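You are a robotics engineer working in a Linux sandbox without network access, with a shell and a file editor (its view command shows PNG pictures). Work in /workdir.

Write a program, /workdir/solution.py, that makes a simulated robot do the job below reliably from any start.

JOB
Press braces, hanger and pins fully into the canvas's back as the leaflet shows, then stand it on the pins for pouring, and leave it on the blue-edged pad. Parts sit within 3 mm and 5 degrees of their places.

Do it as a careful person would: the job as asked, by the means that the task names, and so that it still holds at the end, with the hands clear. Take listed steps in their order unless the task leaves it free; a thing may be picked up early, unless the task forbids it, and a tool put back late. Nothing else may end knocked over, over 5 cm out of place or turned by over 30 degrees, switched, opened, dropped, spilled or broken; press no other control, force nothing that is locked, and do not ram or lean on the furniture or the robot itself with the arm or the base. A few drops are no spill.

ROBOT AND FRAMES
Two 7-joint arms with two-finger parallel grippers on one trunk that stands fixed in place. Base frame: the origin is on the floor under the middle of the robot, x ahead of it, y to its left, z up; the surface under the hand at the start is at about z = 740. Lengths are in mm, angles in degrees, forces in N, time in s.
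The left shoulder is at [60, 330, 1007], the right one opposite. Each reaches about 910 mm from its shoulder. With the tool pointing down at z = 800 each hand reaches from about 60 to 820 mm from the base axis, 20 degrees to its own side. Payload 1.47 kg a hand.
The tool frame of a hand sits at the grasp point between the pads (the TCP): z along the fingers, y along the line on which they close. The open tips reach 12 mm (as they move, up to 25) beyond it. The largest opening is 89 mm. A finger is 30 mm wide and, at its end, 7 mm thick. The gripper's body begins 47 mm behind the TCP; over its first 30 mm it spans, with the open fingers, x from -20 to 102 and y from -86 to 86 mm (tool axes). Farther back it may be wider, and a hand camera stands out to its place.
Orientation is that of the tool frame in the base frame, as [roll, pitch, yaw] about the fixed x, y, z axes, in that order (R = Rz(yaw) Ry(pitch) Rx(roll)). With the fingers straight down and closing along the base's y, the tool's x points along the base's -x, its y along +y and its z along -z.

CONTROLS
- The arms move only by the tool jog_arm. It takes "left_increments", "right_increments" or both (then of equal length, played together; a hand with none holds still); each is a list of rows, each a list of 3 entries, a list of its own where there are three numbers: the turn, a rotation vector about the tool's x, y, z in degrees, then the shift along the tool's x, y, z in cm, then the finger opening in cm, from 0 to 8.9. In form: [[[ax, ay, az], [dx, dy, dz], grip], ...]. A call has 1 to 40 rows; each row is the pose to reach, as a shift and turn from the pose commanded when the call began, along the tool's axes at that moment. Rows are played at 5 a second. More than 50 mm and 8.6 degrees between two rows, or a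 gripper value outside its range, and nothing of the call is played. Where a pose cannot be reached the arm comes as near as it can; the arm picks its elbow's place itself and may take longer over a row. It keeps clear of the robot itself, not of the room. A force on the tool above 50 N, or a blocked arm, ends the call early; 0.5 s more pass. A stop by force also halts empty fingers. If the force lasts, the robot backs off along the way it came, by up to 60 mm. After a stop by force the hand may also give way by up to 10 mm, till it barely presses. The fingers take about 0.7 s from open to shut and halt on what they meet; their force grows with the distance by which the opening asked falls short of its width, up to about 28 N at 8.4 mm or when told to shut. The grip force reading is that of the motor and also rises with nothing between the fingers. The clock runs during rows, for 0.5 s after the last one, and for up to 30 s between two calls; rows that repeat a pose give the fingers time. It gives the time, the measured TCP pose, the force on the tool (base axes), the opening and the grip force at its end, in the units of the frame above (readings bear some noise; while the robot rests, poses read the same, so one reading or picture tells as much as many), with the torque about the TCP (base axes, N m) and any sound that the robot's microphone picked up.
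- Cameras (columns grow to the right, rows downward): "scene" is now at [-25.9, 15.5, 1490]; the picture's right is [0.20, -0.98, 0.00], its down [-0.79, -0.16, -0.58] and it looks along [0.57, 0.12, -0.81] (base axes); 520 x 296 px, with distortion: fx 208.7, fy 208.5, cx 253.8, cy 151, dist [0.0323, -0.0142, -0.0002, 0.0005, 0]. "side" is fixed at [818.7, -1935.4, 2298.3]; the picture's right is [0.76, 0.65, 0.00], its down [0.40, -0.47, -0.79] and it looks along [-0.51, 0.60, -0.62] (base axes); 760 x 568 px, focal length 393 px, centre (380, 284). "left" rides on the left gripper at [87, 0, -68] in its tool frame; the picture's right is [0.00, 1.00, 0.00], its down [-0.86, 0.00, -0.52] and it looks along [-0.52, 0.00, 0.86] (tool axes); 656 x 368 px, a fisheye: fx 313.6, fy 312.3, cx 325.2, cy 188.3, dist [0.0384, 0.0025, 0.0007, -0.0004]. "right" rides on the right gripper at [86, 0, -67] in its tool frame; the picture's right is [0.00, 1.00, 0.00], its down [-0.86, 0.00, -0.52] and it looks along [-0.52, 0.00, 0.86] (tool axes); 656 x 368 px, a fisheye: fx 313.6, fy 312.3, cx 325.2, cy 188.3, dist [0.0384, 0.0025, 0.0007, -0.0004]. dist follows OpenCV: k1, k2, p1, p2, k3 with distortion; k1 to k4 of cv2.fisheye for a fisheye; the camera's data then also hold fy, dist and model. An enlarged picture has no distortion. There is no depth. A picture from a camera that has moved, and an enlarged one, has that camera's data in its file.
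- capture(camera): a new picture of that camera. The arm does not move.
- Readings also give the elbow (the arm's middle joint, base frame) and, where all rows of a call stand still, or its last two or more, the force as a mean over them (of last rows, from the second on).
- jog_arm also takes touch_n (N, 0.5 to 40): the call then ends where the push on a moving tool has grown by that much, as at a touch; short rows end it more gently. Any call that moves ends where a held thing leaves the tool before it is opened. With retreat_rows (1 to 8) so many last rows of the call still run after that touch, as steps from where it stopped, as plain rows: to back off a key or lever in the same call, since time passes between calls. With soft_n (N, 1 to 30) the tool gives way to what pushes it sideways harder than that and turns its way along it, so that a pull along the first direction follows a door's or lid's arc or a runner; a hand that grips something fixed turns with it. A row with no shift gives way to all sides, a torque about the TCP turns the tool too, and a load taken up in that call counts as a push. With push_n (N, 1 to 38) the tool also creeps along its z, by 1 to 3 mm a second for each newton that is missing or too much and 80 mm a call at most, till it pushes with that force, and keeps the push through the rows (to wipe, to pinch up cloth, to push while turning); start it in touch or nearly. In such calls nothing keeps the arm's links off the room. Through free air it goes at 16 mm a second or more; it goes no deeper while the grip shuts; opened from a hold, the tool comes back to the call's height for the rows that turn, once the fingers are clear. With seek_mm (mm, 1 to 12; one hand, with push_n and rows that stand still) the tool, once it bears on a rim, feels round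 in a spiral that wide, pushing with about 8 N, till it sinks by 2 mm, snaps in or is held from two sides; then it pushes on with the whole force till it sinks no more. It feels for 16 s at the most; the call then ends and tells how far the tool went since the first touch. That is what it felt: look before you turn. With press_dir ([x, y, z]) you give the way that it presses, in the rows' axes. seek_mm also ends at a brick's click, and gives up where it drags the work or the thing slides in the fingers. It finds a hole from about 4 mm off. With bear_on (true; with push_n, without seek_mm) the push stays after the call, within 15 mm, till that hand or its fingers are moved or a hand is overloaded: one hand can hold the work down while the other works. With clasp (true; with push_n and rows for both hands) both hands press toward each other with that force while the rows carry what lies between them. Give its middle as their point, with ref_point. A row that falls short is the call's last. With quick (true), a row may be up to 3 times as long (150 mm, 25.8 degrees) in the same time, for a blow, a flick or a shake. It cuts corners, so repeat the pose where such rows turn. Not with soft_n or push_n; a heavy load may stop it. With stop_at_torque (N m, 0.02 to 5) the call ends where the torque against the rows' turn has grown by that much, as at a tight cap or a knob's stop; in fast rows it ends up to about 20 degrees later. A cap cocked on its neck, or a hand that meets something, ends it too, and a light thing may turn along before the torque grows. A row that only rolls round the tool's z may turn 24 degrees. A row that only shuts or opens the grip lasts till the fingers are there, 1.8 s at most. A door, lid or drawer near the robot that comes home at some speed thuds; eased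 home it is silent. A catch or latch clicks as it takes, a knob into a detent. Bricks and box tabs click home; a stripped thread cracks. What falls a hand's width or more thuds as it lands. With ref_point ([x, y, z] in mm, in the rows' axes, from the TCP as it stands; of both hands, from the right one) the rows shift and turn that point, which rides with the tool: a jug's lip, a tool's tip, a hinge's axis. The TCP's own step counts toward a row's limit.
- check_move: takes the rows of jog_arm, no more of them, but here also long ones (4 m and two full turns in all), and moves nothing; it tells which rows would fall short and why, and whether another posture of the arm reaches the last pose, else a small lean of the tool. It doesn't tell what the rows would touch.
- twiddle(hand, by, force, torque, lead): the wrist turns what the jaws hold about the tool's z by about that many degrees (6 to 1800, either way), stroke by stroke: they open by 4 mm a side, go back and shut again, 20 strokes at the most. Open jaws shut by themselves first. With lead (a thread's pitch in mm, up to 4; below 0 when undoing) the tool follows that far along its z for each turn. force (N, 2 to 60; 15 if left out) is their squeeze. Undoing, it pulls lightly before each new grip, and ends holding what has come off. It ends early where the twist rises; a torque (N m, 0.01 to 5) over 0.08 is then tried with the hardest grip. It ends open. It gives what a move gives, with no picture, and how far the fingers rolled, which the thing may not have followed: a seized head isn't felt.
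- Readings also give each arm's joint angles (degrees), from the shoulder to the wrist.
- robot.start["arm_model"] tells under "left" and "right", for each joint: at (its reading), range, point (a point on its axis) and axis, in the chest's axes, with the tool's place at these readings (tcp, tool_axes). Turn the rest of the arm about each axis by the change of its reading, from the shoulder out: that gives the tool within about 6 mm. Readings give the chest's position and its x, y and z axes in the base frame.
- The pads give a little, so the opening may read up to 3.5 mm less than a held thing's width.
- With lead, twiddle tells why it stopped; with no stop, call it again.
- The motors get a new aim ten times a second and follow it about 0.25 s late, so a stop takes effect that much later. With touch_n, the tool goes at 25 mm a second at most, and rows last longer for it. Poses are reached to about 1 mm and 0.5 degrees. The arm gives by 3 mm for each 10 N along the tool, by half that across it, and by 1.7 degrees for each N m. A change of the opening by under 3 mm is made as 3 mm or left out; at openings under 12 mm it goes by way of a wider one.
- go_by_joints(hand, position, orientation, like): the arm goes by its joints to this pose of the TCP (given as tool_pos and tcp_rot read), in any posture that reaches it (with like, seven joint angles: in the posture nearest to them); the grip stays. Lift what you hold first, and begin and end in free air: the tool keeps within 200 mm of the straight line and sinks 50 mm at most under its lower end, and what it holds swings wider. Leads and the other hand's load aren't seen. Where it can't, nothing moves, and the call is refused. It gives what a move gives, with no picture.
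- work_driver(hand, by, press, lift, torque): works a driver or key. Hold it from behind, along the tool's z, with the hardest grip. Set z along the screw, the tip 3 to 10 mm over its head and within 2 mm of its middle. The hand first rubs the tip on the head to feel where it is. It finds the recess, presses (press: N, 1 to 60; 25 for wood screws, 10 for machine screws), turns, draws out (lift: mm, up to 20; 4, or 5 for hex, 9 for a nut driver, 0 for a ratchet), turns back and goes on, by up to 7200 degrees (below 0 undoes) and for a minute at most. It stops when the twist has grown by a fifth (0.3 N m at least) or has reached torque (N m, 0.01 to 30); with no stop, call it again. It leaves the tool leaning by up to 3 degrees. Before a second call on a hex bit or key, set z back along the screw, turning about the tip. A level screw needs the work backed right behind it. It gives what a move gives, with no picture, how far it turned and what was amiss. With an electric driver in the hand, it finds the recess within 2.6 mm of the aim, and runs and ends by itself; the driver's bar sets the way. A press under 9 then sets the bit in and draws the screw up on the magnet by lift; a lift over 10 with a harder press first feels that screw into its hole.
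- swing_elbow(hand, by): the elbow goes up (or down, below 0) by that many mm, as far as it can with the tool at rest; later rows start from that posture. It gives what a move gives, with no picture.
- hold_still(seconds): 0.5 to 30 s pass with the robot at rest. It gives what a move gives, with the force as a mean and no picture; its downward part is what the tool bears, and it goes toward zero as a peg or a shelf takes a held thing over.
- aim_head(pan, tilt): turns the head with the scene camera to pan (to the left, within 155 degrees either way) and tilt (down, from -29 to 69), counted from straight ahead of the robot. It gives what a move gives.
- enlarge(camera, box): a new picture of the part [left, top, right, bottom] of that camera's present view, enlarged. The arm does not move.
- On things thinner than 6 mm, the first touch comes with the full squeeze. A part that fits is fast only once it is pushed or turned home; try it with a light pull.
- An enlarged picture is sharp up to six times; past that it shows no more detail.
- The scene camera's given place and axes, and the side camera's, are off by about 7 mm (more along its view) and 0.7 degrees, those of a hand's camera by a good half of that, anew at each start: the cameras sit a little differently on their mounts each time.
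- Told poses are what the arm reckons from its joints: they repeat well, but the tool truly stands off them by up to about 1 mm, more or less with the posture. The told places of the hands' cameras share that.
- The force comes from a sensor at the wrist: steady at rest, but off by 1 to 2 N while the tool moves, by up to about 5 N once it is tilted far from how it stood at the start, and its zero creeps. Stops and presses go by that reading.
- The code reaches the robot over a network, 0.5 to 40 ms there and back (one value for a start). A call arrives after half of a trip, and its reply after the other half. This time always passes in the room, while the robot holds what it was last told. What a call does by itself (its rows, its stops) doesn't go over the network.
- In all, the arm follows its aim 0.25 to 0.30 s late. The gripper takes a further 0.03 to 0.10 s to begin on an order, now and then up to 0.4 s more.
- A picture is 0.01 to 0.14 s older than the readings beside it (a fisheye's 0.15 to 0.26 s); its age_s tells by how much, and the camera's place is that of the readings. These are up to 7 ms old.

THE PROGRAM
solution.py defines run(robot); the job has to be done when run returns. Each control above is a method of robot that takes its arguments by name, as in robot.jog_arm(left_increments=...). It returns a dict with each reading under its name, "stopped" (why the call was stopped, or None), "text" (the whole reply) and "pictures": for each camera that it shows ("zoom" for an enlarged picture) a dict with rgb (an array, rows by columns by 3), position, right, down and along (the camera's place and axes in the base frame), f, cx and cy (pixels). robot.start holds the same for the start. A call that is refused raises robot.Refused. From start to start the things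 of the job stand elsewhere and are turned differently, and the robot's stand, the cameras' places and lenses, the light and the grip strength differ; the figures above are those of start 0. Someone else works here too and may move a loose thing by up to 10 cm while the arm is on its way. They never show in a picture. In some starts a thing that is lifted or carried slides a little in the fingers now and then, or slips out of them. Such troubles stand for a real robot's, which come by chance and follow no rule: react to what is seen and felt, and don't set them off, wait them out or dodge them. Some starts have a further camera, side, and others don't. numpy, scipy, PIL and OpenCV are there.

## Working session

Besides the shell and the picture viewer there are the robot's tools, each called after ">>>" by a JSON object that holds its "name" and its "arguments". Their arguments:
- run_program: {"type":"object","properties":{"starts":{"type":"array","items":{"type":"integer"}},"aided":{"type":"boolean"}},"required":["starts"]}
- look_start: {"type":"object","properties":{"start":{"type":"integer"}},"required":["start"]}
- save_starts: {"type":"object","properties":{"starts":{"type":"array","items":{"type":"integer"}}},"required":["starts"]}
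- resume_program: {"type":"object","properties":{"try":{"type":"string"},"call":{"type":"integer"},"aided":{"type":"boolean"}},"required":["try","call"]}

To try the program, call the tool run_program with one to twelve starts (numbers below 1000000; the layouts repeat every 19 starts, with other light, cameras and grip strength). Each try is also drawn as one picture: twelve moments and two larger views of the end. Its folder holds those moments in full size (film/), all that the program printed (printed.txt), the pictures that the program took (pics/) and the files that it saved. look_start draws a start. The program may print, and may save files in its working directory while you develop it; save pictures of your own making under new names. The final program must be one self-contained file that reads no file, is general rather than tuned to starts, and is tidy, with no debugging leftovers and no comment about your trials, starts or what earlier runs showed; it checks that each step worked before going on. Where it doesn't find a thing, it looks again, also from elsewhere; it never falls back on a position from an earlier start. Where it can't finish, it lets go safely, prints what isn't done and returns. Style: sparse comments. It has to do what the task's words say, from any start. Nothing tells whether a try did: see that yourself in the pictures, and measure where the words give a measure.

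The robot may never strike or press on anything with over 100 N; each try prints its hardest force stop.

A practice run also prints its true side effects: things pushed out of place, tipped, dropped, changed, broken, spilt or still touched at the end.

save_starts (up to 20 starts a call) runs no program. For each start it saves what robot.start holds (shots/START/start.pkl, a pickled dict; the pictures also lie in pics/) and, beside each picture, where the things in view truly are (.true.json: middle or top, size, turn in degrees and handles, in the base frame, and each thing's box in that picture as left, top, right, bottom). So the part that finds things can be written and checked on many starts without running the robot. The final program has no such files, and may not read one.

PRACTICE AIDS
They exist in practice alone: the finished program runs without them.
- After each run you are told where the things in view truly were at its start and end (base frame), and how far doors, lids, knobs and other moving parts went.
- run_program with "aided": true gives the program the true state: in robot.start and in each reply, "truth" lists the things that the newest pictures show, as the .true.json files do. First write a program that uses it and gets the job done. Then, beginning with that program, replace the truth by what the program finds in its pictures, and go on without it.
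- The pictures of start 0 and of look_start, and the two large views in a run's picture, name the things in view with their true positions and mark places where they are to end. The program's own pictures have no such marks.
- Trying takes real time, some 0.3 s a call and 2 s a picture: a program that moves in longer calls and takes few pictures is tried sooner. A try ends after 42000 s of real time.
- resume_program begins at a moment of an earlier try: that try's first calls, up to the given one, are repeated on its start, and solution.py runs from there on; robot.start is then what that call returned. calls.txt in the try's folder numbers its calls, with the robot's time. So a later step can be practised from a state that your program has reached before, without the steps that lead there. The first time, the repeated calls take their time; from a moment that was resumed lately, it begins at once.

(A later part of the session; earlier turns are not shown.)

```bash
cd /workdir && cat src/h_brace.py src/i_hanger.py src/j_pins.py
```

```text
def brace_in_view(brace):
    """The edges of a brace's end, and of its sides near that end."""
    a, b, _ = brace.half - 0.15
    return [((a, -b, 0), (a, b, 0))] * 4 + [((a, y, 0), (a - 150, y, 0)) for y in (b, -b)]


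def pick_brace(bench, brace):
    """Picks the brace up and brings it over its seat; tells its pose in the hand, and the seat."""
    hand, gap = bench.left, 2 * brace.half[1]
    lying = bench.see_brace(brace)
    grip = pinch(np.array([brace.half[0] - 70, 0, -8.0]), tool_axes(0), gap, 0)
    ways, ends = [], []
    for start in (lying, lying @ flat(0, 0, 0, 180)):
        for seat in (brace.seat, brace.seat @ flat(0, 0, 0, 180)):
            goal = bench.canvas @ seat
            high = max(start.p[2], BACK + 12) + 22
            near = flat(goal.p[0], start.p[1], high, start.yaw)
            over = flat(*goal.p[:2], high, goal.yaw)
            path = [start.moved(45 * Z), start, flat(*start.p[:2], high, start.yaw), near]
            ways.append([pose @ grip for pose in path + [near.toward(over, k / 5) for k in range(1, 6)] + [goal]])
            ends.append((start, seat))
    k = bench.use(hand).begin(ways, gap=gap + 14)
    (start, seat), way = ends[k], ways[k]
    hand.grip(gap + 14)
    picture = hand.look(start([(brace.half[0] + 15, 0, 0), (brace.half[0] - 130, 0, 0)]), 25)
    seen, share = fit_outline([picture], start, brace_in_view(brace), (4, 2, 1), (4, 3, 3, 0.01, 0.5, 1), 2)
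    dbg('pick', start, seen, share)  #DBG
    if share < 0.6:
        raise Trouble('the %s is not where it was' % brace.name)
    pinch_at(hand, seen @ grip, gap, brace.name)
    held = hand.pose.inv() @ seen
    del bench.things[brace.name]
    hand.go(*way[2:-1], speed=120, spin=30)
    return held, seat


def aim_brace(bench, hand, brace, held, seat):
    """Looks at the held brace and the pocket under its end together; tells its pose in the hand."""
    for attempt in range(2):
        goal = bench.canvas @ seat
        hand.go(goal @ Pose((brace.half[0] + 5 - hand.mount.p[0], 0, 62), tool_axes(0)))
        picture = hand.look(goal([(brace.half[0] + 30, 0, 0), (0, 0, 0)]), 25)
        if abs(hand.gap - 2 * brace.half[1]) > 3:
            raise Trouble('the %s slipped out of the fingers' % brace.name)
        seen, share = refit([picture], hand.pose @ held, brace_in_view(brace), [(x, 0, 0) for x in (0, -6, 6)],
                            (3, 1.5, 0.8), (5, 1, 1, 0.01, 1, 0.5), 2)
        dbg('held', hand.pose.inv() @ seen, share)  #DBG
        if share < 0.6:
            raise Trouble('the %s has shifted in the fingers' % brace.name)
        held = hand.pose.inv() @ seen
        picture.hide(seen(corners(brace.half + (2, 2, 1)) - Z * brace.half[2]))
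        if bench.check_canvas(picture):
            return held
        bench.see_canvas(hand)
    raise Trouble('the pockets for the %s were not found' % brace.name)


def lay_brace(bench, brace):
    hand = bench.left
    held, seat = pick_brace(bench, brace)

    def height():
        return (hand.pose @ held).p[2] - BACK

    for _ in range(5):
        held = aim_brace(bench, hand, brace, held, seat)
        goal = bench.canvas @ seat @ held.inv()
        hand.go(goal.moved(15 * Z))
        hand.settle(goal.moved(15 * Z), 2)
        hand.feel(goal.moved(2 * Z), 4)
        dbg('lay', height(), hand.read('torque'))  #DBG
        if height() > 3.5:
            wiggle(hand, bench.canvas.p, 5, 2.2, 1.1)
            dbg('wiggled', height(), hand.read('torque'))  #DBG
        if height() < 4.5:
            hand.push(8, [hand.pose] * 5)
            hand.push(1, [hand.pose] * 4)
            hand.release(35)
            return bench.see_canvas(hand)
        hand.go(hand.pose.moved(20 * Z), speed=50)
    raise Trouble('the %s did not go into its pockets' % brace.name)


def fit_brace(bench, brace):
    reach = brace.half[0] - 25
    fit(bench, brace.name, lambda: lay_brace(bench, brace), brace.seat([(x, 0, 0) for x in (28 * (brace is LONG), reach, -reach)]),
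        Box(brace.seat @ Pose(-Z * brace.half[2]), brace.half))


HANGER_SEAT = flat(0, HANGER_HOLES[0, 1], HANGER[2], 180)
LENGTH, WIDTH = 2 * HANGER[:2]


def see_hanger(bench):
    """Finds the hanger where it lies on its side; tells the pose of the side that is up."""
    bench.things.pop('loose hanger', None)
    for hand, area, pictures in bench.see_small_parts():
        for guess in find_hangers(pictures, area)[:2]:
            hand.visit(guess.p, 170, off=6)
            picture = hand.look(guess.p, 55)
            _, side = search([picture], Grid(Pose(guess.p), 50, 0.6), SIDE_EDGES, range(0, 360, 3), absent=NOT_HANGER)[0]
            side, share = fit_outline([picture], side, SIDE_EDGES + PRONG_EDGES, (1.5, 0.8), (2, 2, 0.01, 0.01, 0.01, 4), 1)
            dbg('hanger', guess, side, share, true(bench.robot, 'sawtooth hanger'))  #DBG
            if share > 0.55:
                bench.things['loose hanger'] = Box(side @ Pose((0, 8, -6)), np.array([24.5, 8, 6]))
                return side
    raise Trouble('the hanger was not found')


def end_grip(azimuth, lean, roll, offset):
    """A grip on the two ends of the lying hanger, in the frame of its upper side."""
    rise = 1.2 + (15 - abs(offset)) * np.sin(np.radians(abs(lean))) + 0.55 * abs(roll)
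    R = tool_axes(azimuth, lean) @ turn(X, roll)
    return pinch(np.array([0, 4, rise - WIDTH]), R, LENGTH, 0) @ Pose((offset, 0, 0))


def take_hanger(bench, hand, side, grip):
    """Grips the hanger by its ends, starting from above the grip; tells its pose in the hand."""
    hand.grip(LENGTH + 11)
    hand.go((side @ grip).moved(40 * Z))
    picture = hand.look(side((0, 4, -6)), 40)
    seen, share = fit_outline([picture], side, SIDE_EDGES + PRONG_EDGES, (2, 1), (2, 2, 0.01, 0.01, 0.01, 4), 1)
    dbg('take hanger', seen, share)  #DBG
    if share < 0.4:
        raise Trouble('the hanger is not where it was')
    pinch_at(hand, side @ grip, LENGTH, 'hanger')
    del bench.things['loose hanger']
    held = hand.pose.inv() @ side @ ON_SIDE
    held.p[1] = 0
    hand.go(hand.pose.moved(40 * Z), speed=100)
    return held


def end_grips(side, leans, rolls):
    return [('loose hanger', side, end_grip(azimuth, lean, roll, offset), LENGTH, abs(offset) / 8 + abs(lean) / 10 + abs(roll) / 2)
            for azimuth in (90, -90) for lean in leans for roll in rolls for offset in (0, 8, -8)]


def pick_hanger(bench):
    """Takes the hanger in the upright right hand, after laying it elsewhere if need be; tells its pose there."""
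    for _ in range(3):
        side = see_hanger(bench)
        choice = approach(bench, bench.right, end_grips(side, [0], [0]))
        if choice:
            return take_hanger(bench, bench.right, *choice[1:3])
        for hand in (bench.right, bench.left):
            choice = approach(bench, hand, end_grips(side, (0, 12, -12, 25, -25, 38, -38), (0, 6, -6)))
            if choice:
                put_aside(bench, hand, take_hanger(bench, hand, *choice[1:3]).p, -HANGER[1])
                break
    raise Trouble('the hanger could not be picked up')


def held_hanger(hand, held):
    """Looks at the hanger in the left hand; tells its pose there."""
    picture, pose = hand.look(hand.pose(held.p), 34), hand.pose @ held
    a, b, c = HANGER - 0.1
    x = a * np.sign(held.R[0, 0])
    end = [(x, b, 0), (x, b, -c), (x, -b, -c), (x, -b, 0)]
    seen, share = refit([picture], pose, rectangle(a, b) + list(zip(end, end[1:])), [(x, 0, 0) for x in (0, 3, -3, 6, -6)],
                        (2, 1, 0.5), (3, 0.5, 2, 0.5, 3, 0.5), 0.8)
    dbg('held hanger', hand.pose.inv() @ seen, share)  #DBG
    if share < 0.6 or not hand.holding:
        raise Trouble('the hanger has slipped in the fingers')
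    return hand.pose.inv() @ seen @ flat(0, 0, 0, 180 * (toothed(picture, seen) < -0.1))


def toothed(picture, hanger):
    """Above zero if the teeth are on the side that the hanger's y points to."""
    x = np.arange(-11.4, 11.5, 0.2)
    wave = np.exp(2j * np.pi * x / 5.7)
    swings = []
    for side in (1, -1):
        points = np.stack(np.broadcast_arrays(x, side * np.array([[4.6], [5.0], [5.4]]), 0), -1)
        rgb = np.log(picture.sample(picture.project(hanger(points))) + 12).mean(0)
        swings.append(norm(np.abs(wave @ (rgb - rgb.mean(0)))) / len(x))
    dbg('teeth', swings)  #DBG
    return swings[0] - swings[1]


def hand_over(bench, held):
    """The left hand takes the hanger from the right one, from behind; tells its pose in the left hand."""
    left, right = bench.left, bench.right
    grip = pinch(np.array([6.0, 0, 0]), tool_axes(180), WIDTH, 6.5)
    for roll, yaw in [(r, y) for y in (0, 25, -25, 50, -50) for r in (45, 60, 30)]:
        hanger = Pose(bench.canvas.p + 75 * Z, turn(Z, 180 + yaw) @ turn(X, roll))
        give, take = hanger @ held.inv(), hanger @ grip
        ways = [[pose @ Pose(-Z * back) for back in (90, 0)] for pose in (give, take)]
        plans = [hand.plan([way], gap=70, fingers=True) for hand, way in zip((right, left), ways)]
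        if all(plans):
            break
    else:
        raise Trouble('the hands cannot meet')
    dbg('hand over', roll, yaw, plans)  #DBG
    right.travel(ways[0][0], plans[0][1])
    left.travel(ways[1][0], plans[1][1])
    left.grip(WIDTH + 14)
    right.go(give)
    if not right.holding:
        raise Trouble('the hanger slipped out of the fingers')
    hanger, pictures = right.pose @ held, []
    for back in (60, 25):
        left.go(hanger @ grip @ Pose(-Z * back))
        pictures.append(left.look(hanger.p, 34))
    sides = [((-20, y, 0), (20, y, 0)) for y in (HANGER[1], -HANGER[1])]
    seen, share = refit(pictures, hanger, sides, [(0, y, 0) for y in (0, 3, -3)], (2, 1, 0.5), (0.01, 3, 1, 0.01, 0.01, 1), 0.8)
    teeth = sum(toothed(picture, seen) for picture in pictures)
    dbg('offered', hanger, seen, share, true(bench.robot, 'sawtooth hanger'))  #DBG
    if share < 0.45:
        raise Trouble('the hanger has shifted in the fingers')
    left.go(seen @ grip @ Pose(-Z * 14))
    left.put_back = None
    if left.feel(seen @ grip, 4) > 2.5 or abs(left.grip(0, slowly=True) - WIDTH) > 3:
        raise Trouble('the hanger was not handed over')
    held = left.pose.inv() @ seen @ flat(0, 0, 0, 180 * (teeth < 0))
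    left.put_back = lambda: put_aside(bench, left, held((0, 0, -HANGER[2] - PRONG)), -1)
    right.grip(LENGTH + 14)
    right.go(right.pose @ Pose(-Z * 90), speed=100)
    return held


def lay_hanger(bench):
    hand = bench.left
    held = hand_over(bench, pick_hanger(bench))
    bench.use(hand)

    def height():
        return (hand.pose @ held).p[2] - BACK - HANGER[2]

    for _ in range(5):
        held = held_hanger(hand, held)
        goal = bench.canvas @ HANGER_SEAT @ held.inv()
        hand.begin([[goal @ Pose((-35, 0, -45)), goal]], skip=['canvas'])
        if not bench.check_holes(hand.look(bench.canvas(HANGER_HOLES), 70), HANGER_HOLES):
            bench.see_canvas(hand)
            continue
        held = held_hanger(hand, held)
        goal = bench.canvas @ HANGER_SEAT @ held.inv()
        hand.go(goal.moved(12 * Z))
        hand.settle(goal.moved(12 * Z), 2)
        hand.feel(goal.moved(1.5 * Z), 4)
        dbg('lay', height(), hand.force)  #DBG
        if height() > 4:
            wiggle(hand, bench.canvas(HANGER_SEAT.p), 4, 2.2, 1.5)
            dbg('wiggled', height(), hand.force)  #DBG
        if height() < 4:
            hand.push(8, [hand.pose] * 6, soft_n=1)
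            dbg('pushed', height(), hand.force)  #DBG
            hand.push(1, [hand.pose] * 4, soft_n=1)
            return hand.release(35)
        hand.go(hand.pose.moved(25 * Z), speed=50)
    raise Trouble('the hanger did not go into its holes')


def fit_hanger(bench):
    fit(bench, 'hanger', lambda: lay_hanger(bench), HANGER_SEAT([(x, 0, 0) for x in (0, 19, -19)]),
        Box(HANGER_SEAT @ Pose(-Z * HANGER[2] / 2), HANGER * (1, 1, 0.5)))


HEAD, HEAD_MIDDLE = 22.4, 29.4


def head_grips(pin):
    """Pinches on a pin's head from which it can be set upright: (pose in the pin's frame, width, cost)."""
    down = -pin.R[2]
    if down[2] < -0.85:
        rolls = [(a, 0) for a in range(0, 360, 20)]
    else:
        rolls = [(bearing(down) + a, abs(a) / 6) for a in (0, 8, -8, 16, -16)]
    return [(pinch(Z * HEAD_MIDDLE, tool_axes(roll, slant), HEAD, depth) @ Pose((-ahead, 0, 0)), HEAD, cost + extra + (slant < 60))
            for roll, cost in rolls for slant in (65, 55) for ahead, depth, extra in ((6, 7, 0), (9, 5.5, 1.5))]


def any_grips(pin):
    """Grips that are good enough to lay a pin elsewhere: across its head, or from its head to its point."""
    toward, length = bearing(pin.R[:, 2]), PIN_HEIGHT + NEEDLE
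    kinds = [(a + b, HEAD_MIDDLE, HEAD, depth, 10, abs(b) / 10 + (7 - depth) / 3)
             for a in (0, 180) for b in (0, 18, -18) for depth in (7, 4)]
    if abs(pin.R[2, 2]) < 0.17:
        kinds += [(a + b, PIN_HEIGHT - length / 2, length, 7, 8, 2 + abs(b) / 4) for a in (90, -90) for b in (0, 8, -8)]
    grips = []
    for azimuth, middle, width, depth, reach, cost in kinds:
        for lean, offset in ((0, 0), (0, 1), (0, -1), (20, 0.8), (-20, -0.8)):
            pose = pinch(pin(Z * middle), tool_axes(toward + azimuth, lean), width, depth) @ Pose((offset * reach, 0, 0))
            grips.append((pin.inv() @ pose, width, cost + abs(offset) / 2 + abs(lean) / 10))
    return grips


def pin_grips(bench, grips_of):
    return [('loose pin %d' % k, pin, *grip) for k, pin in enumerate(bench.pins) for grip in grips_of(pin)]


def take_pin(bench, hand, name, pin, grip, width):
    """Grips a pin, starting from well above the grip, and lifts it; tells where it lay and its pose in the hand."""
    pictures = []
    hand.grip(width + 9)
    for height in (70, 30):
        hand.go((pin @ grip).moved(height * Z))
        pictures.append(hand.look(pin_middle(pin), 36))
    seen, share = fit_pin(pictures, pin, (4, 4, 4, 6, 6, 0.01))
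    dbg('take pin', pin_middle(pin), pin_middle(seen), pin.apart(seen), share, 'width', width, pin @ grip)  #DBG
    if share < 0.3 or norm(pin_middle(seen) - pin_middle(pin)) > 12:
        raise Trouble('the pin is not where it was')
    pose = seen @ grip
    pinch_at(hand, pose.moved(Z * max(0, TABLE + 1 - lowest_finger(pose, width))), width, 'pin')
    del bench.things[name]
    held = hand.pose.inv() @ seen
    hand.go(hand.pose.moved(50 * Z), speed=60)
    return seen, held


def pick_pin(bench):
    """Takes a pin in the right hand so that it can be set upright, after laying it elsewhere if need be; tells its pose there."""
    for _ in range(4):
        if not any(bench.pins for _ in bench.see_small_parts()):
            raise Trouble('no loose pin was found')
        choice = approach(bench, bench.right, pin_grips(bench, head_grips))
        if choice:
            take_pin(bench, bench.right, *choice)
            held = choice[2].inv()
            return held @ flat(0, 0, 0, bearing(held.R[1]) + 90)
        for hand in (bench.right, bench.left):
            choice = approach(bench, hand, pin_grips(bench, any_grips))
            if choice:
                pin, held = take_pin(bench, hand, *choice)
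                put_aside(bench, hand, pin_middle(held), pin(Z * HEAD_MIDDLE)[2] - pin_middle(pin)[2] - HEAD / 2)
                break
    raise Trouble('no pin could be picked up')


def held_pin(hand, held):
    """Looks at the pin in the hand, which shows all but its place along its axis; tells its pose there."""
    picture = hand.look(hand.pose(pin_middle(held)), 30)
    starts = [hand.pose @ held.swung(turn(Y, a), held(Z * HEAD_MIDDLE)) for a in (0, 8, -8, 16, -16)]
    seen, share = max((fit_pin([picture], s, (4, 0.7, 0.01, 1.5, 8, 0.01), 200) for s in starts), key=lambda fit: fit[1])
    dbg('held pin', held, hand.pose.inv() @ seen, share, hand.gap)  #DBG
    if share < 0.5 or not hand.holding:
        raise Trouble('the pin has slipped in the fingers')
    return hand.pose.inv() @ seen


def hole_ways(bench, hole, held):
    """Ways to bring a held pin home, each from where the camera sees the hole."""
    seats = [flat(*bench.canvas(hole), a) for a in range(0, 360, 15)]
    return [[seat @ Pose((-88, 0, NEEDLE + 32)) @ held.inv(), seat @ held.inv()] for seat in seats]


def lay_pin(bench, hole):
    hand, usual = bench.right, pinch(Z * HEAD_MIDDLE, tool_axes(0, 55), HEAD, 0).inv()
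    if not hand.plan(hole_ways(bench, hole, usual)):
        lay_out_canvas(bench, 180)
    held = pick_pin(bench)

    def height():
        return (hand.pose @ held).p[2] - BACK

    for _ in range(5):
        held = held_pin(hand, held)
        hand.begin(hole_ways(bench, hole, held))
        picture = hand.look(bench.canvas(hole), 90)
        held = held_pin(hand, held)
        picture.hide((hand.pose @ held)([12.5 * heading(a) + z * Z for a in range(0, 360, 20) for z in (0, PIN_HEIGHT)]))
        if not bench.check_holes(picture, [hole]):
            bench.see_canvas(hand)
            continue
        goal = flat(*bench.canvas(hole), (hand.pose @ held).yaw) @ held.inv()
        hand.go(goal.moved((NEEDLE + 25) * Z), goal.moved((NEEDLE + 9) * Z), speed=80)
        hand.settle(goal.moved((NEEDLE + 9) * Z), 2)
        hand.feel(goal.moved(1.5 * Z), 3)
        dbg('lay', height(), hand.force, goal.inv() @ hand.pose)  #DBG
        if height() > 10:
            wiggle(hand, bench.canvas(hole), 2, 1.8)
            dbg('wiggled', height(), hand.force)  #DBG
        for force in (8, 12):
            if height() > 5:
                hand.push(force, [hand.pose] * 8, soft_n=1)
                dbg('pushed', height(), hand.force, goal.inv() @ hand.pose)  #DBG
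        if height() < 7.5:
            hand.push(1, [hand.pose] * 5, soft_n=1)
            return hand.release(45)
        hand.go(hand.pose.moved(30 * Z), speed=50)
    raise Trouble('the pin did not go into its hole')


def fit_corner(bench, number):
    hole = PIN_HOLES[number]
    fit(bench, 'pin %d' % number, lambda: lay_pin(bench, hole), [hole + Z * PIN_HEIGHT] * 2,
        Box(Pose(hole + Z * PIN_HEIGHT / 2), np.array([HEAD, HEAD, PIN_HEIGHT]) / 2))
```

```bash
cd /workdir && cat src/k_flip.py src/l_run.py dev/trace.py dev/build.py dev/x.sh dev/l.sh dev/ed.py
```

```text
# The canvas is raised about the lower edge of its hanger side, and lowered about the heads of the pins on that side.
RAISING_PIVOT = np.array([0, CANVAS[1], -THICK])
LOWERING_PIVOT = np.array([0, PIN_HOLES[0, 1] + HEAD / 2, PIN_HEIGHT])
TOP_EDGE = np.array([0, -CANVAS[1], 0])
LANDING, PITCH, LOOSE = 60.0, 32.0, 56.0


def tilted(canvas, pivot, angle):
    return canvas.swung(turn(canvas.R[:, 0], angle), canvas(pivot))


def edge_grip(azimuth):
    """A grip on the middle of the bar opposite the hanger, across the canvas's thickness."""
    return pinch(TOP_EDGE - Z * THICK / 2, turn(X, 90) @ tool_axes(azimuth), THICK, 26)


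def stands(bench):
    """Places on the pad for the canvas on its pins, each with its cost."""
    rim = np.vstack([along_edges(rectangle(*CANVAS, z), 20)[0] for z in (0, -THICK)])
    boxes, found = bench.boxes(but=['canvas', *bench.fitted]), []
    for x, y, yaw in [(x, y, yaw) for x in (-15, -30, -42) for y in (0, 30, -30) for yaw in (0, 10, -10)]:
        stand = bench.pad @ flat(x, y, PIN_HEIGHT, 90 + yaw) @ Pose(R=turn(X, 180))
        points = np.vstack([stand(rim), tilted(stand, LOWERING_PIVOT, LANDING)(rim)])
        room = min(box_distance(box, points).min() for box in boxes)
        margin = (PAD - np.abs(bench.pad.inv()(stand(rim))[:, :2])).min()
        if room > 5 and margin > 8:
            found.append((stand, max(0, 25 - room) / 5 + max(0, 30 - margin) / 10))
    return found


def swinging(raised, stand, grip):
    """The hand's way that swings the hanging canvas out, till its lower pins are just over the pad."""
    landing = tilted(stand, LOWERING_PIVOT, LANDING)
    poses = [raised.toward(landing, share) for share in np.linspace(0, 1, 7)]
    low = [min(pose([RAISING_PIVOT, -TOP_EDGE, LOWERING_PIVOT])[:, 2]) for pose in poses]
    return [pose.moved((TABLE + 16 - z) * Z) @ grip for pose, z in zip(poses, low)]


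def lowering(stand, grip):
    """The hand's ways that lower the canvas onto its pins: first gripping it, then with it lying on the lower finger."""
    gripped = [tilted(stand, LOWERING_PIVOT, angle) for angle in np.linspace(LANDING, PITCH, 5)]
    opened = gripped[-1] @ grip.moved(-Z * (LOOSE - THICK) / 2)
    loose = [opened.moved(tilted(stand, LOWERING_PIVOT, angle)(TOP_EDGE) - gripped[-1](TOP_EDGE)) for angle in (24, 16, 8, 0)]
    loose.append(loose[-1].moved(-4 * Z))
    return [pose @ grip for pose in gripped], loose + [loose[-1] @ Pose(-60 * Z)]


def plan_raising(bench, hand, arc):
    """A grip from above with which the hand can take the canvas along the arc, its way, and the posture to begin in."""
    side = hand.sign
    grips = [(bar_grip(2, -side * 112, 90 + 90 * side, lean), abs(lean) / 10) for lean in (0, 15)]
    grips += [(bar_grip(2 + side, side * 80, azimuth, lean), 0.5 + abs(lean) / 10) for azimuth in (0, 180) for lean in (0, 15, -15)]
    grips = [g for g in grips if finger_room([arc[0] @ g[0]], BAR + 18, bench.boxes(but=['canvas']))[0] > 2]
    ways = [[pose @ grip for pose in (arc[0].moved(60 * Z), *arc, arc[-1] @ Pose(65 * Z))] for grip, _ in grips]
    found = ways and hand.plan(ways, [cost for _, cost in grips], BAR + 18, skip=['canvas', *bench.fitted])
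    return found and (grips[found[0]][0], ways[found[0]], found[1])


def plan_lowering(bench, hand, raised):
    """A grip and a stand with which the hand can take the raised canvas and lower it, and the posture to begin in."""
    options = [(edge_grip(azimuth), stand, cost) for stand, cost in stands(bench) for azimuth in (0, 180)]
    ways = [[raised @ grip @ Pose(-70 * Z)] + swinging(raised, stand, grip) + sum(lowering(stand, grip), [])
            for grip, stand, _ in options]
    found = ways and hand.plan(ways, [cost for _, _, cost in options], LOOSE, skip=['canvas', *bench.fitted])
    return found and (*options[found[0]][:2], found[1])


def plan_turning(bench):
    """The hand that raises the canvas, the canvas's arc, which also draws it back from the table's edge, and both plans."""
    for angle, slide in ((85, 60), (85, 30), (75, 60), (85, 100), (88, 10)):
        arc = [tilted(bench.canvas, RAISING_PIVOT, -angle * s).moved(s * (Z - slide * bench.canvas.R[:, 1]))
               for s in np.linspace(0, 1, 9)]
        for hand in (bench.right, bench.left):
            plans = plan_raising(bench, hand, arc), plan_lowering(bench, bench.other(hand), arc[-1])
            if all(plans):
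                dbg('turning', hand.side, angle, slide, plans)  #DBG
                return hand, arc, *plans
    raise Trouble('no way to turn the canvas over was found')


@contextmanager
def clear_of(bench, hand):
    """Makes an arm an obstacle for a while."""
    names = ['gripper', 'wrist', 'forearm']
    bench.things.update(zip(names, hand.limbs(hand.joints)))
    try:
        yield
    finally:
        for name in names:
            del bench.things[name]


def raise_canvas(bench):
    """One hand tilts the canvas up and the other takes its top bar; tells that hand, its grip and the place to stand it."""
    giver, arc, (grip, way, posture), (top_grip, stand, top_posture) = plan_turning(bench)
    taker, top = bench.other(giver), arc[-1] @ top_grip
    bench.use(giver).travel(way[0], posture)
    take_bar(bench, giver, grip)
    giver.put_back = lambda: giver.move(*[pose for pose in way[-2:0:-1] if pose.p[2] < giver.pose.p[2] + 1], speed=80, spin=20)
    giver.go(*way[2:-1], speed=80, spin=20)
    if not giver.holding:
        raise Trouble('the canvas slipped out of the fingers')
    bench.put_canvas(arc[-1])
    taker.grip(LOOSE)
    with clear_of(bench, giver):
        taker.travel(top @ Pose(-70 * Z), top_posture)
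    taker.go(top @ Pose(-36 * Z))
    taker.put_back = None
    if taker.feel(top) > 3 or abs(taker.grip(0, slowly=True) - THICK) > 3:
        raise Trouble('the canvas was not handed over')
    giver.grip(BAR + 18, slowly=True)
    giver.go(way[-1], speed=100)
    with clear_of(bench, taker):
        giver.park()
    return taker, top_grip, stand


def lower_canvas(bench, hand, grip, stand):
    way = swinging(bench.canvas, stand, grip)
    hand.go(*way, speed=80, spin=20)
    landing = lowering(stand, grip)[0][0]
    hand.feel(landing.moved(-4 * Z), 2.5)
    slid = np.clip(hand.pose.p[2] - landing.p[2], 0, 14) / np.sin(np.radians(LANDING))
    dbg('landed', hand.pose.p - landing.p, hand.force, hand.gap)  #DBG
    if not hand.holding:
        raise Trouble('the canvas slipped out of the fingers')
    stand = stand.moved(stand.R[:, 1] * slid * np.cos(np.radians(LANDING)))
    gripped, loose = lowering(stand, grip.moved(-slid * Y))
    hand.go(*gripped[1:], speed=70, spin=15)
    hand.grip(LOOSE, slowly=True)
    hand.go(*loose[:-2], speed=50)
    hand.go(*loose[-2:], speed=40)
    bench.put_canvas(stand)
    hand.go(hand.pose.moved(110 * Z))


def see_standing(bench):
    """Looks for the canvas's face at the height of a canvas on its pins; tells its pose, or None."""
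    hand, level = bench.use(bench.left), bench.pad @ Pose((-20, 0, PIN_HEIGHT + THICK))
    hand.visit(level.p, 430, off=2)
    hand.clear_view()
    picture = hand.look(level(corners(np.append(PAD + 40, 0))))
    found = search([picture], Grid(level, 330, 3), rectangle(*CANVAS), range(0, 180, 2), 3)
    fits = [fit_outline([picture], pose, rectangle(*CANVAS), (8, 4, 2), (20, 20, 10, 0.01, 0.01, 10), 6) for _, pose in found]
    pose, share = max(fits, key=lambda fit: fit[1])
    dbg('standing', pose, share)  #DBG
    dark = np.median(picture.plan_view(Grid(pose, CANVAS, 10))[0]) < 0.6 * np.percentile(picture.rgb, 95)
    return pose if share > 0.6 and abs(pose.p[2] - level.p[2]) < 12 and dark and not back_up(picture, pose) else None


def turn_over(bench):
    face = see_standing(bench) if bench.canvas.R[2, 2] < 0.9 else None
    if not face:
        lay_out_canvas(bench)
        lower_canvas(bench, *raise_canvas(bench))
        face = see_standing(bench)
    if not face or (np.abs(bench.pad.inv()(face(PIN_HOLES))[:, :2]) > PAD - HEAD / 2).any():
        raise Trouble('the canvas does not stand on the pad')


def take_stock(bench):
    bench.survey()
    bench.calibrate(bench.right)
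    see_hanger(bench)
    for brace in (SHORT, LONG):
        bench.see_brace(brace)


def let_go(bench):
    """Sets down whatever the hands hold and draws them back."""
    for hand in sorted((bench.left, bench.right), key=lambda hand: bool(hand.holding and hand.put_back)):
        try:
            if hand.holding and hand.put_back:
                hand.put_back()
        except (Trouble, bench.robot.Refused):
            hand.feel(Pose(np.append(hand.pose.p[:2], TABLE + 20), hand.pose.R), 4)
        hand.put_back = None
        if hand.holding:
            hand.grip(min(OPEN, hand.gap + 13), slowly=True)
        hand.move(hand.pose @ Pose(-50 * Z), speed=80)
        hand.rise()


STEPS = [('finding the parts', take_stock),
         ('laying out the canvas', lay_out_canvas),
         ('fitting the long brace', lambda bench: fit_brace(bench, LONG)),
         ('fitting the short brace', lambda bench: fit_brace(bench, SHORT)),
         ('fitting the hanger', fit_hanger),
         ('fitting the first pin', lambda bench: fit_corner(bench, 2)),
         ('fitting the second pin', lambda bench: fit_corner(bench, 0)),
         ('fitting the third pin', lambda bench: fit_corner(bench, 1)),
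         ('fitting the fourth pin', lambda bench: fit_corner(bench, 3)),
         ('standing the canvas on its pins', turn_over)]


def accomplish(bench, name, step):
    for attempt in range(6):
        try:
            if attempt and step not in (take_stock, lay_out_canvas, turn_over):
                lay_out_canvas(bench)
            step(bench)
            state(bench)  #DBG
            return True
        except (Trouble, bench.robot.Refused) as trouble:
            print('While %s: %s.' % (name, trouble))
            dbg('TROUBLE', name, trouble, 'call', bench.robot.n)  #DBG
            let_go(bench)
    return False


def run(robot):
    bench = Bench(robot)
    first = restore(bench) if 'RESUMED' in globals() else 0  #DBG
    for k, (name, step) in enumerate(STEPS):
        if k < first: continue  #DBG
        bench.step = k + 1  #DBG
        if not accomplish(bench, name, step):
            print('Not done: %s.' % ', '.join(name for name, _ in STEPS[k:]))
            break
    else:
        print('The canvas stands on its pins on the pad.')
    for hand in (bench.left, bench.right):
        with suppress(Trouble, robot.Refused):
            hand.park()

import time as _time, pickle as _pickle
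np.set_printoptions(suppress=True, linewidth=200, precision=2)
_LOG=[]
def dbg(*a):
    s=' '.join(('%.2f'%x if isinstance(x,(float,np.floating)) else str(x)) for x in a)
    with open('log.txt','a') as f: f.write(s+'\n')
class Traced:
    def __init__(s,r): s.r=r; s.start=r.start; s.Refused=r.Refused; s.n=0; s.truth=r.start.get('truth'); s.fix()
    def fix(s):
        pics=s.start.get('pictures') or {}
        if 'left' in pics and 'right' in pics and s.start.get('clock',0)<1: return
        s.start=dict(s.start); s.start.update(s.r.hold_still(seconds=0.5))
        s.start['pictures']={k:s.r.capture(camera=k)['pictures'][k] for k in('left','right')}
        s.n=globals().get('RESUMED',0)+3
    def __getattr__(s,name):
        def f(**k):
            try: r=getattr(s.r,name)(**k)
            except s.Refused as e:
                dbg('   REFUSED',name,str(e)[:200]); raise
            s.n+=1
            if r.get('truth'): s.truth=r['truth']
            if name in('jog_arm','go_by_joints'):
                side=k.get('hand') or ('left' if 'left_increments' in k else 'right')
                o={a:b for a,b in k.items() if a not in('left_increments','right_increments','hand','position','orientation','like')}
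                extra=[l for l in r['text'].split('\n') if not l.startswith(('left_','right_','clock','chest','head pan','left joints','right joints'))]
                dbg('  #%d %.0fs %s %s'%(s.n,r['clock'],name[:3],side[0]),r[side+'_tool_pos'],r[side+'_tcp_rot'],'F',r[side+'_force'],'g',r[side+'_finger_gap'],'q',np.round(r[side+'_joint angles']).astype(int).tolist(),o or '',r['stopped'] or '',' | '.join(extra)[:300])
            elif name in('enlarge','capture'):
                dbg('  #%d pic'%s.n,k)
                for p in r['pictures'].values(): cv2.imwrite('p%04d.jpg'%s.n,np.asarray(p['rgb'])[:,:,::-1],[1,93]) if False else None
            return r
        return f
def true(robot,name):
    return [{k:t[k] for k in('centre','top','yaw','tilt') if k in t} for t in robot.truth or [] if t['name']==name]
def state(b):
    _pickle.dump(dict(pad=b.pad,canvas=b.canvas,things=b.things,fitted=b.fitted,err=b.scene_error,l=b.left.correction,r=b.right.correction),open('state.pkl','wb')) if False else None
    P=lambda p:'Pose(%s,%s)'%(p.p.tolist(),p.R.tolist())
    B=lambda d:'{'+','.join('%r:Box(%s,np.array(%s))'%(k,P(v.pose),list(map(float,v.half))) for k,v in d.items())+'}'
    with open('state%d.py'%b.robot.n,'w') as f:
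        f.write('RESUMED=%d\n'%b.robot.n); f.write('def restore(b):\n b.pad=%s\n b.things.update(%s)\n b.fitted.update(%s)\n b.put_canvas(%s)\n b.scene_error=np.array(%s)\n b.left.correction=%s\n b.right.correction=%s\n for h in (b.left,b.right): h.opening=0 if h.read("gripper_force")>5 else min(h.gap,OPEN)\n return %d\n'%(P(b.pad),B(b.things),B(b.fitted),P(b.canvas),b.scene_error.tolist(),P(b.left.correction),P(b.right.correction),getattr(b,'step',0)))
    dbg('STATE',b.robot.n,getattr(b,'step',0),'clock',b.readings['clock'])
"""build.py [experiment file] -> solution.py ; 'final' strips #DBG lines"""
import sys, glob, re
arg=sys.argv[1] if len(sys.argv)>1 else None
src=''.join(open(f).read() for f in sorted(glob.glob('/workdir/src/*.py')))
if arg=='final':
    src=''.join(l for l in src.splitlines(True) if not l.rstrip().endswith('#DBG'))
    src=re.sub(r'\n{4,}','\n\n\n',src).rstrip()+'\n'
else:
    src+=open('/workdir/dev/trace.py').read()
    if arg: src+=open(arg).read()
    src+='\n_run=run\ndef run(robot):\n    _run(Traced(robot))\n'
open('/workdir/solution.py','w').write(src); open('/workdir/dev/sol.py','w').write(src)
compile(src,'solution.py','exec')
#!/bin/bash
# x.sh statefile expfile
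cd /workdir; cat "$@" > dev/exp_tmp.py; python3 dev/build.py dev/exp_tmp.py
#!/bin/bash
# l.sh run-folder : non-move log lines;  l.sh folder pattern : matching move lines
d=$(ls -d /workdir/runs/$1*); for x in $d; do echo "== $x"; if [ -z "$2" ]; then grep -v '^  #' $x/log.txt | cut -c1-220; else grep -E "$2" $x/log.txt | sed 's/, .press_dir[^}]*//' | cut -c1-260; fi; done
def sub(f,a,b):
    f='/workdir/src/'+f; s=open(f).read(); assert a in s,(f,a); open(f,'w').write(s.replace(a,b))
def cut(f,a,b,new):
    f='/workdir/src/'+f; s=open(f).read(); i=s.index(a); j=s.index(b,i) if b else len(s); open(f,'w').write(s[:i]+new+s[j:])
```

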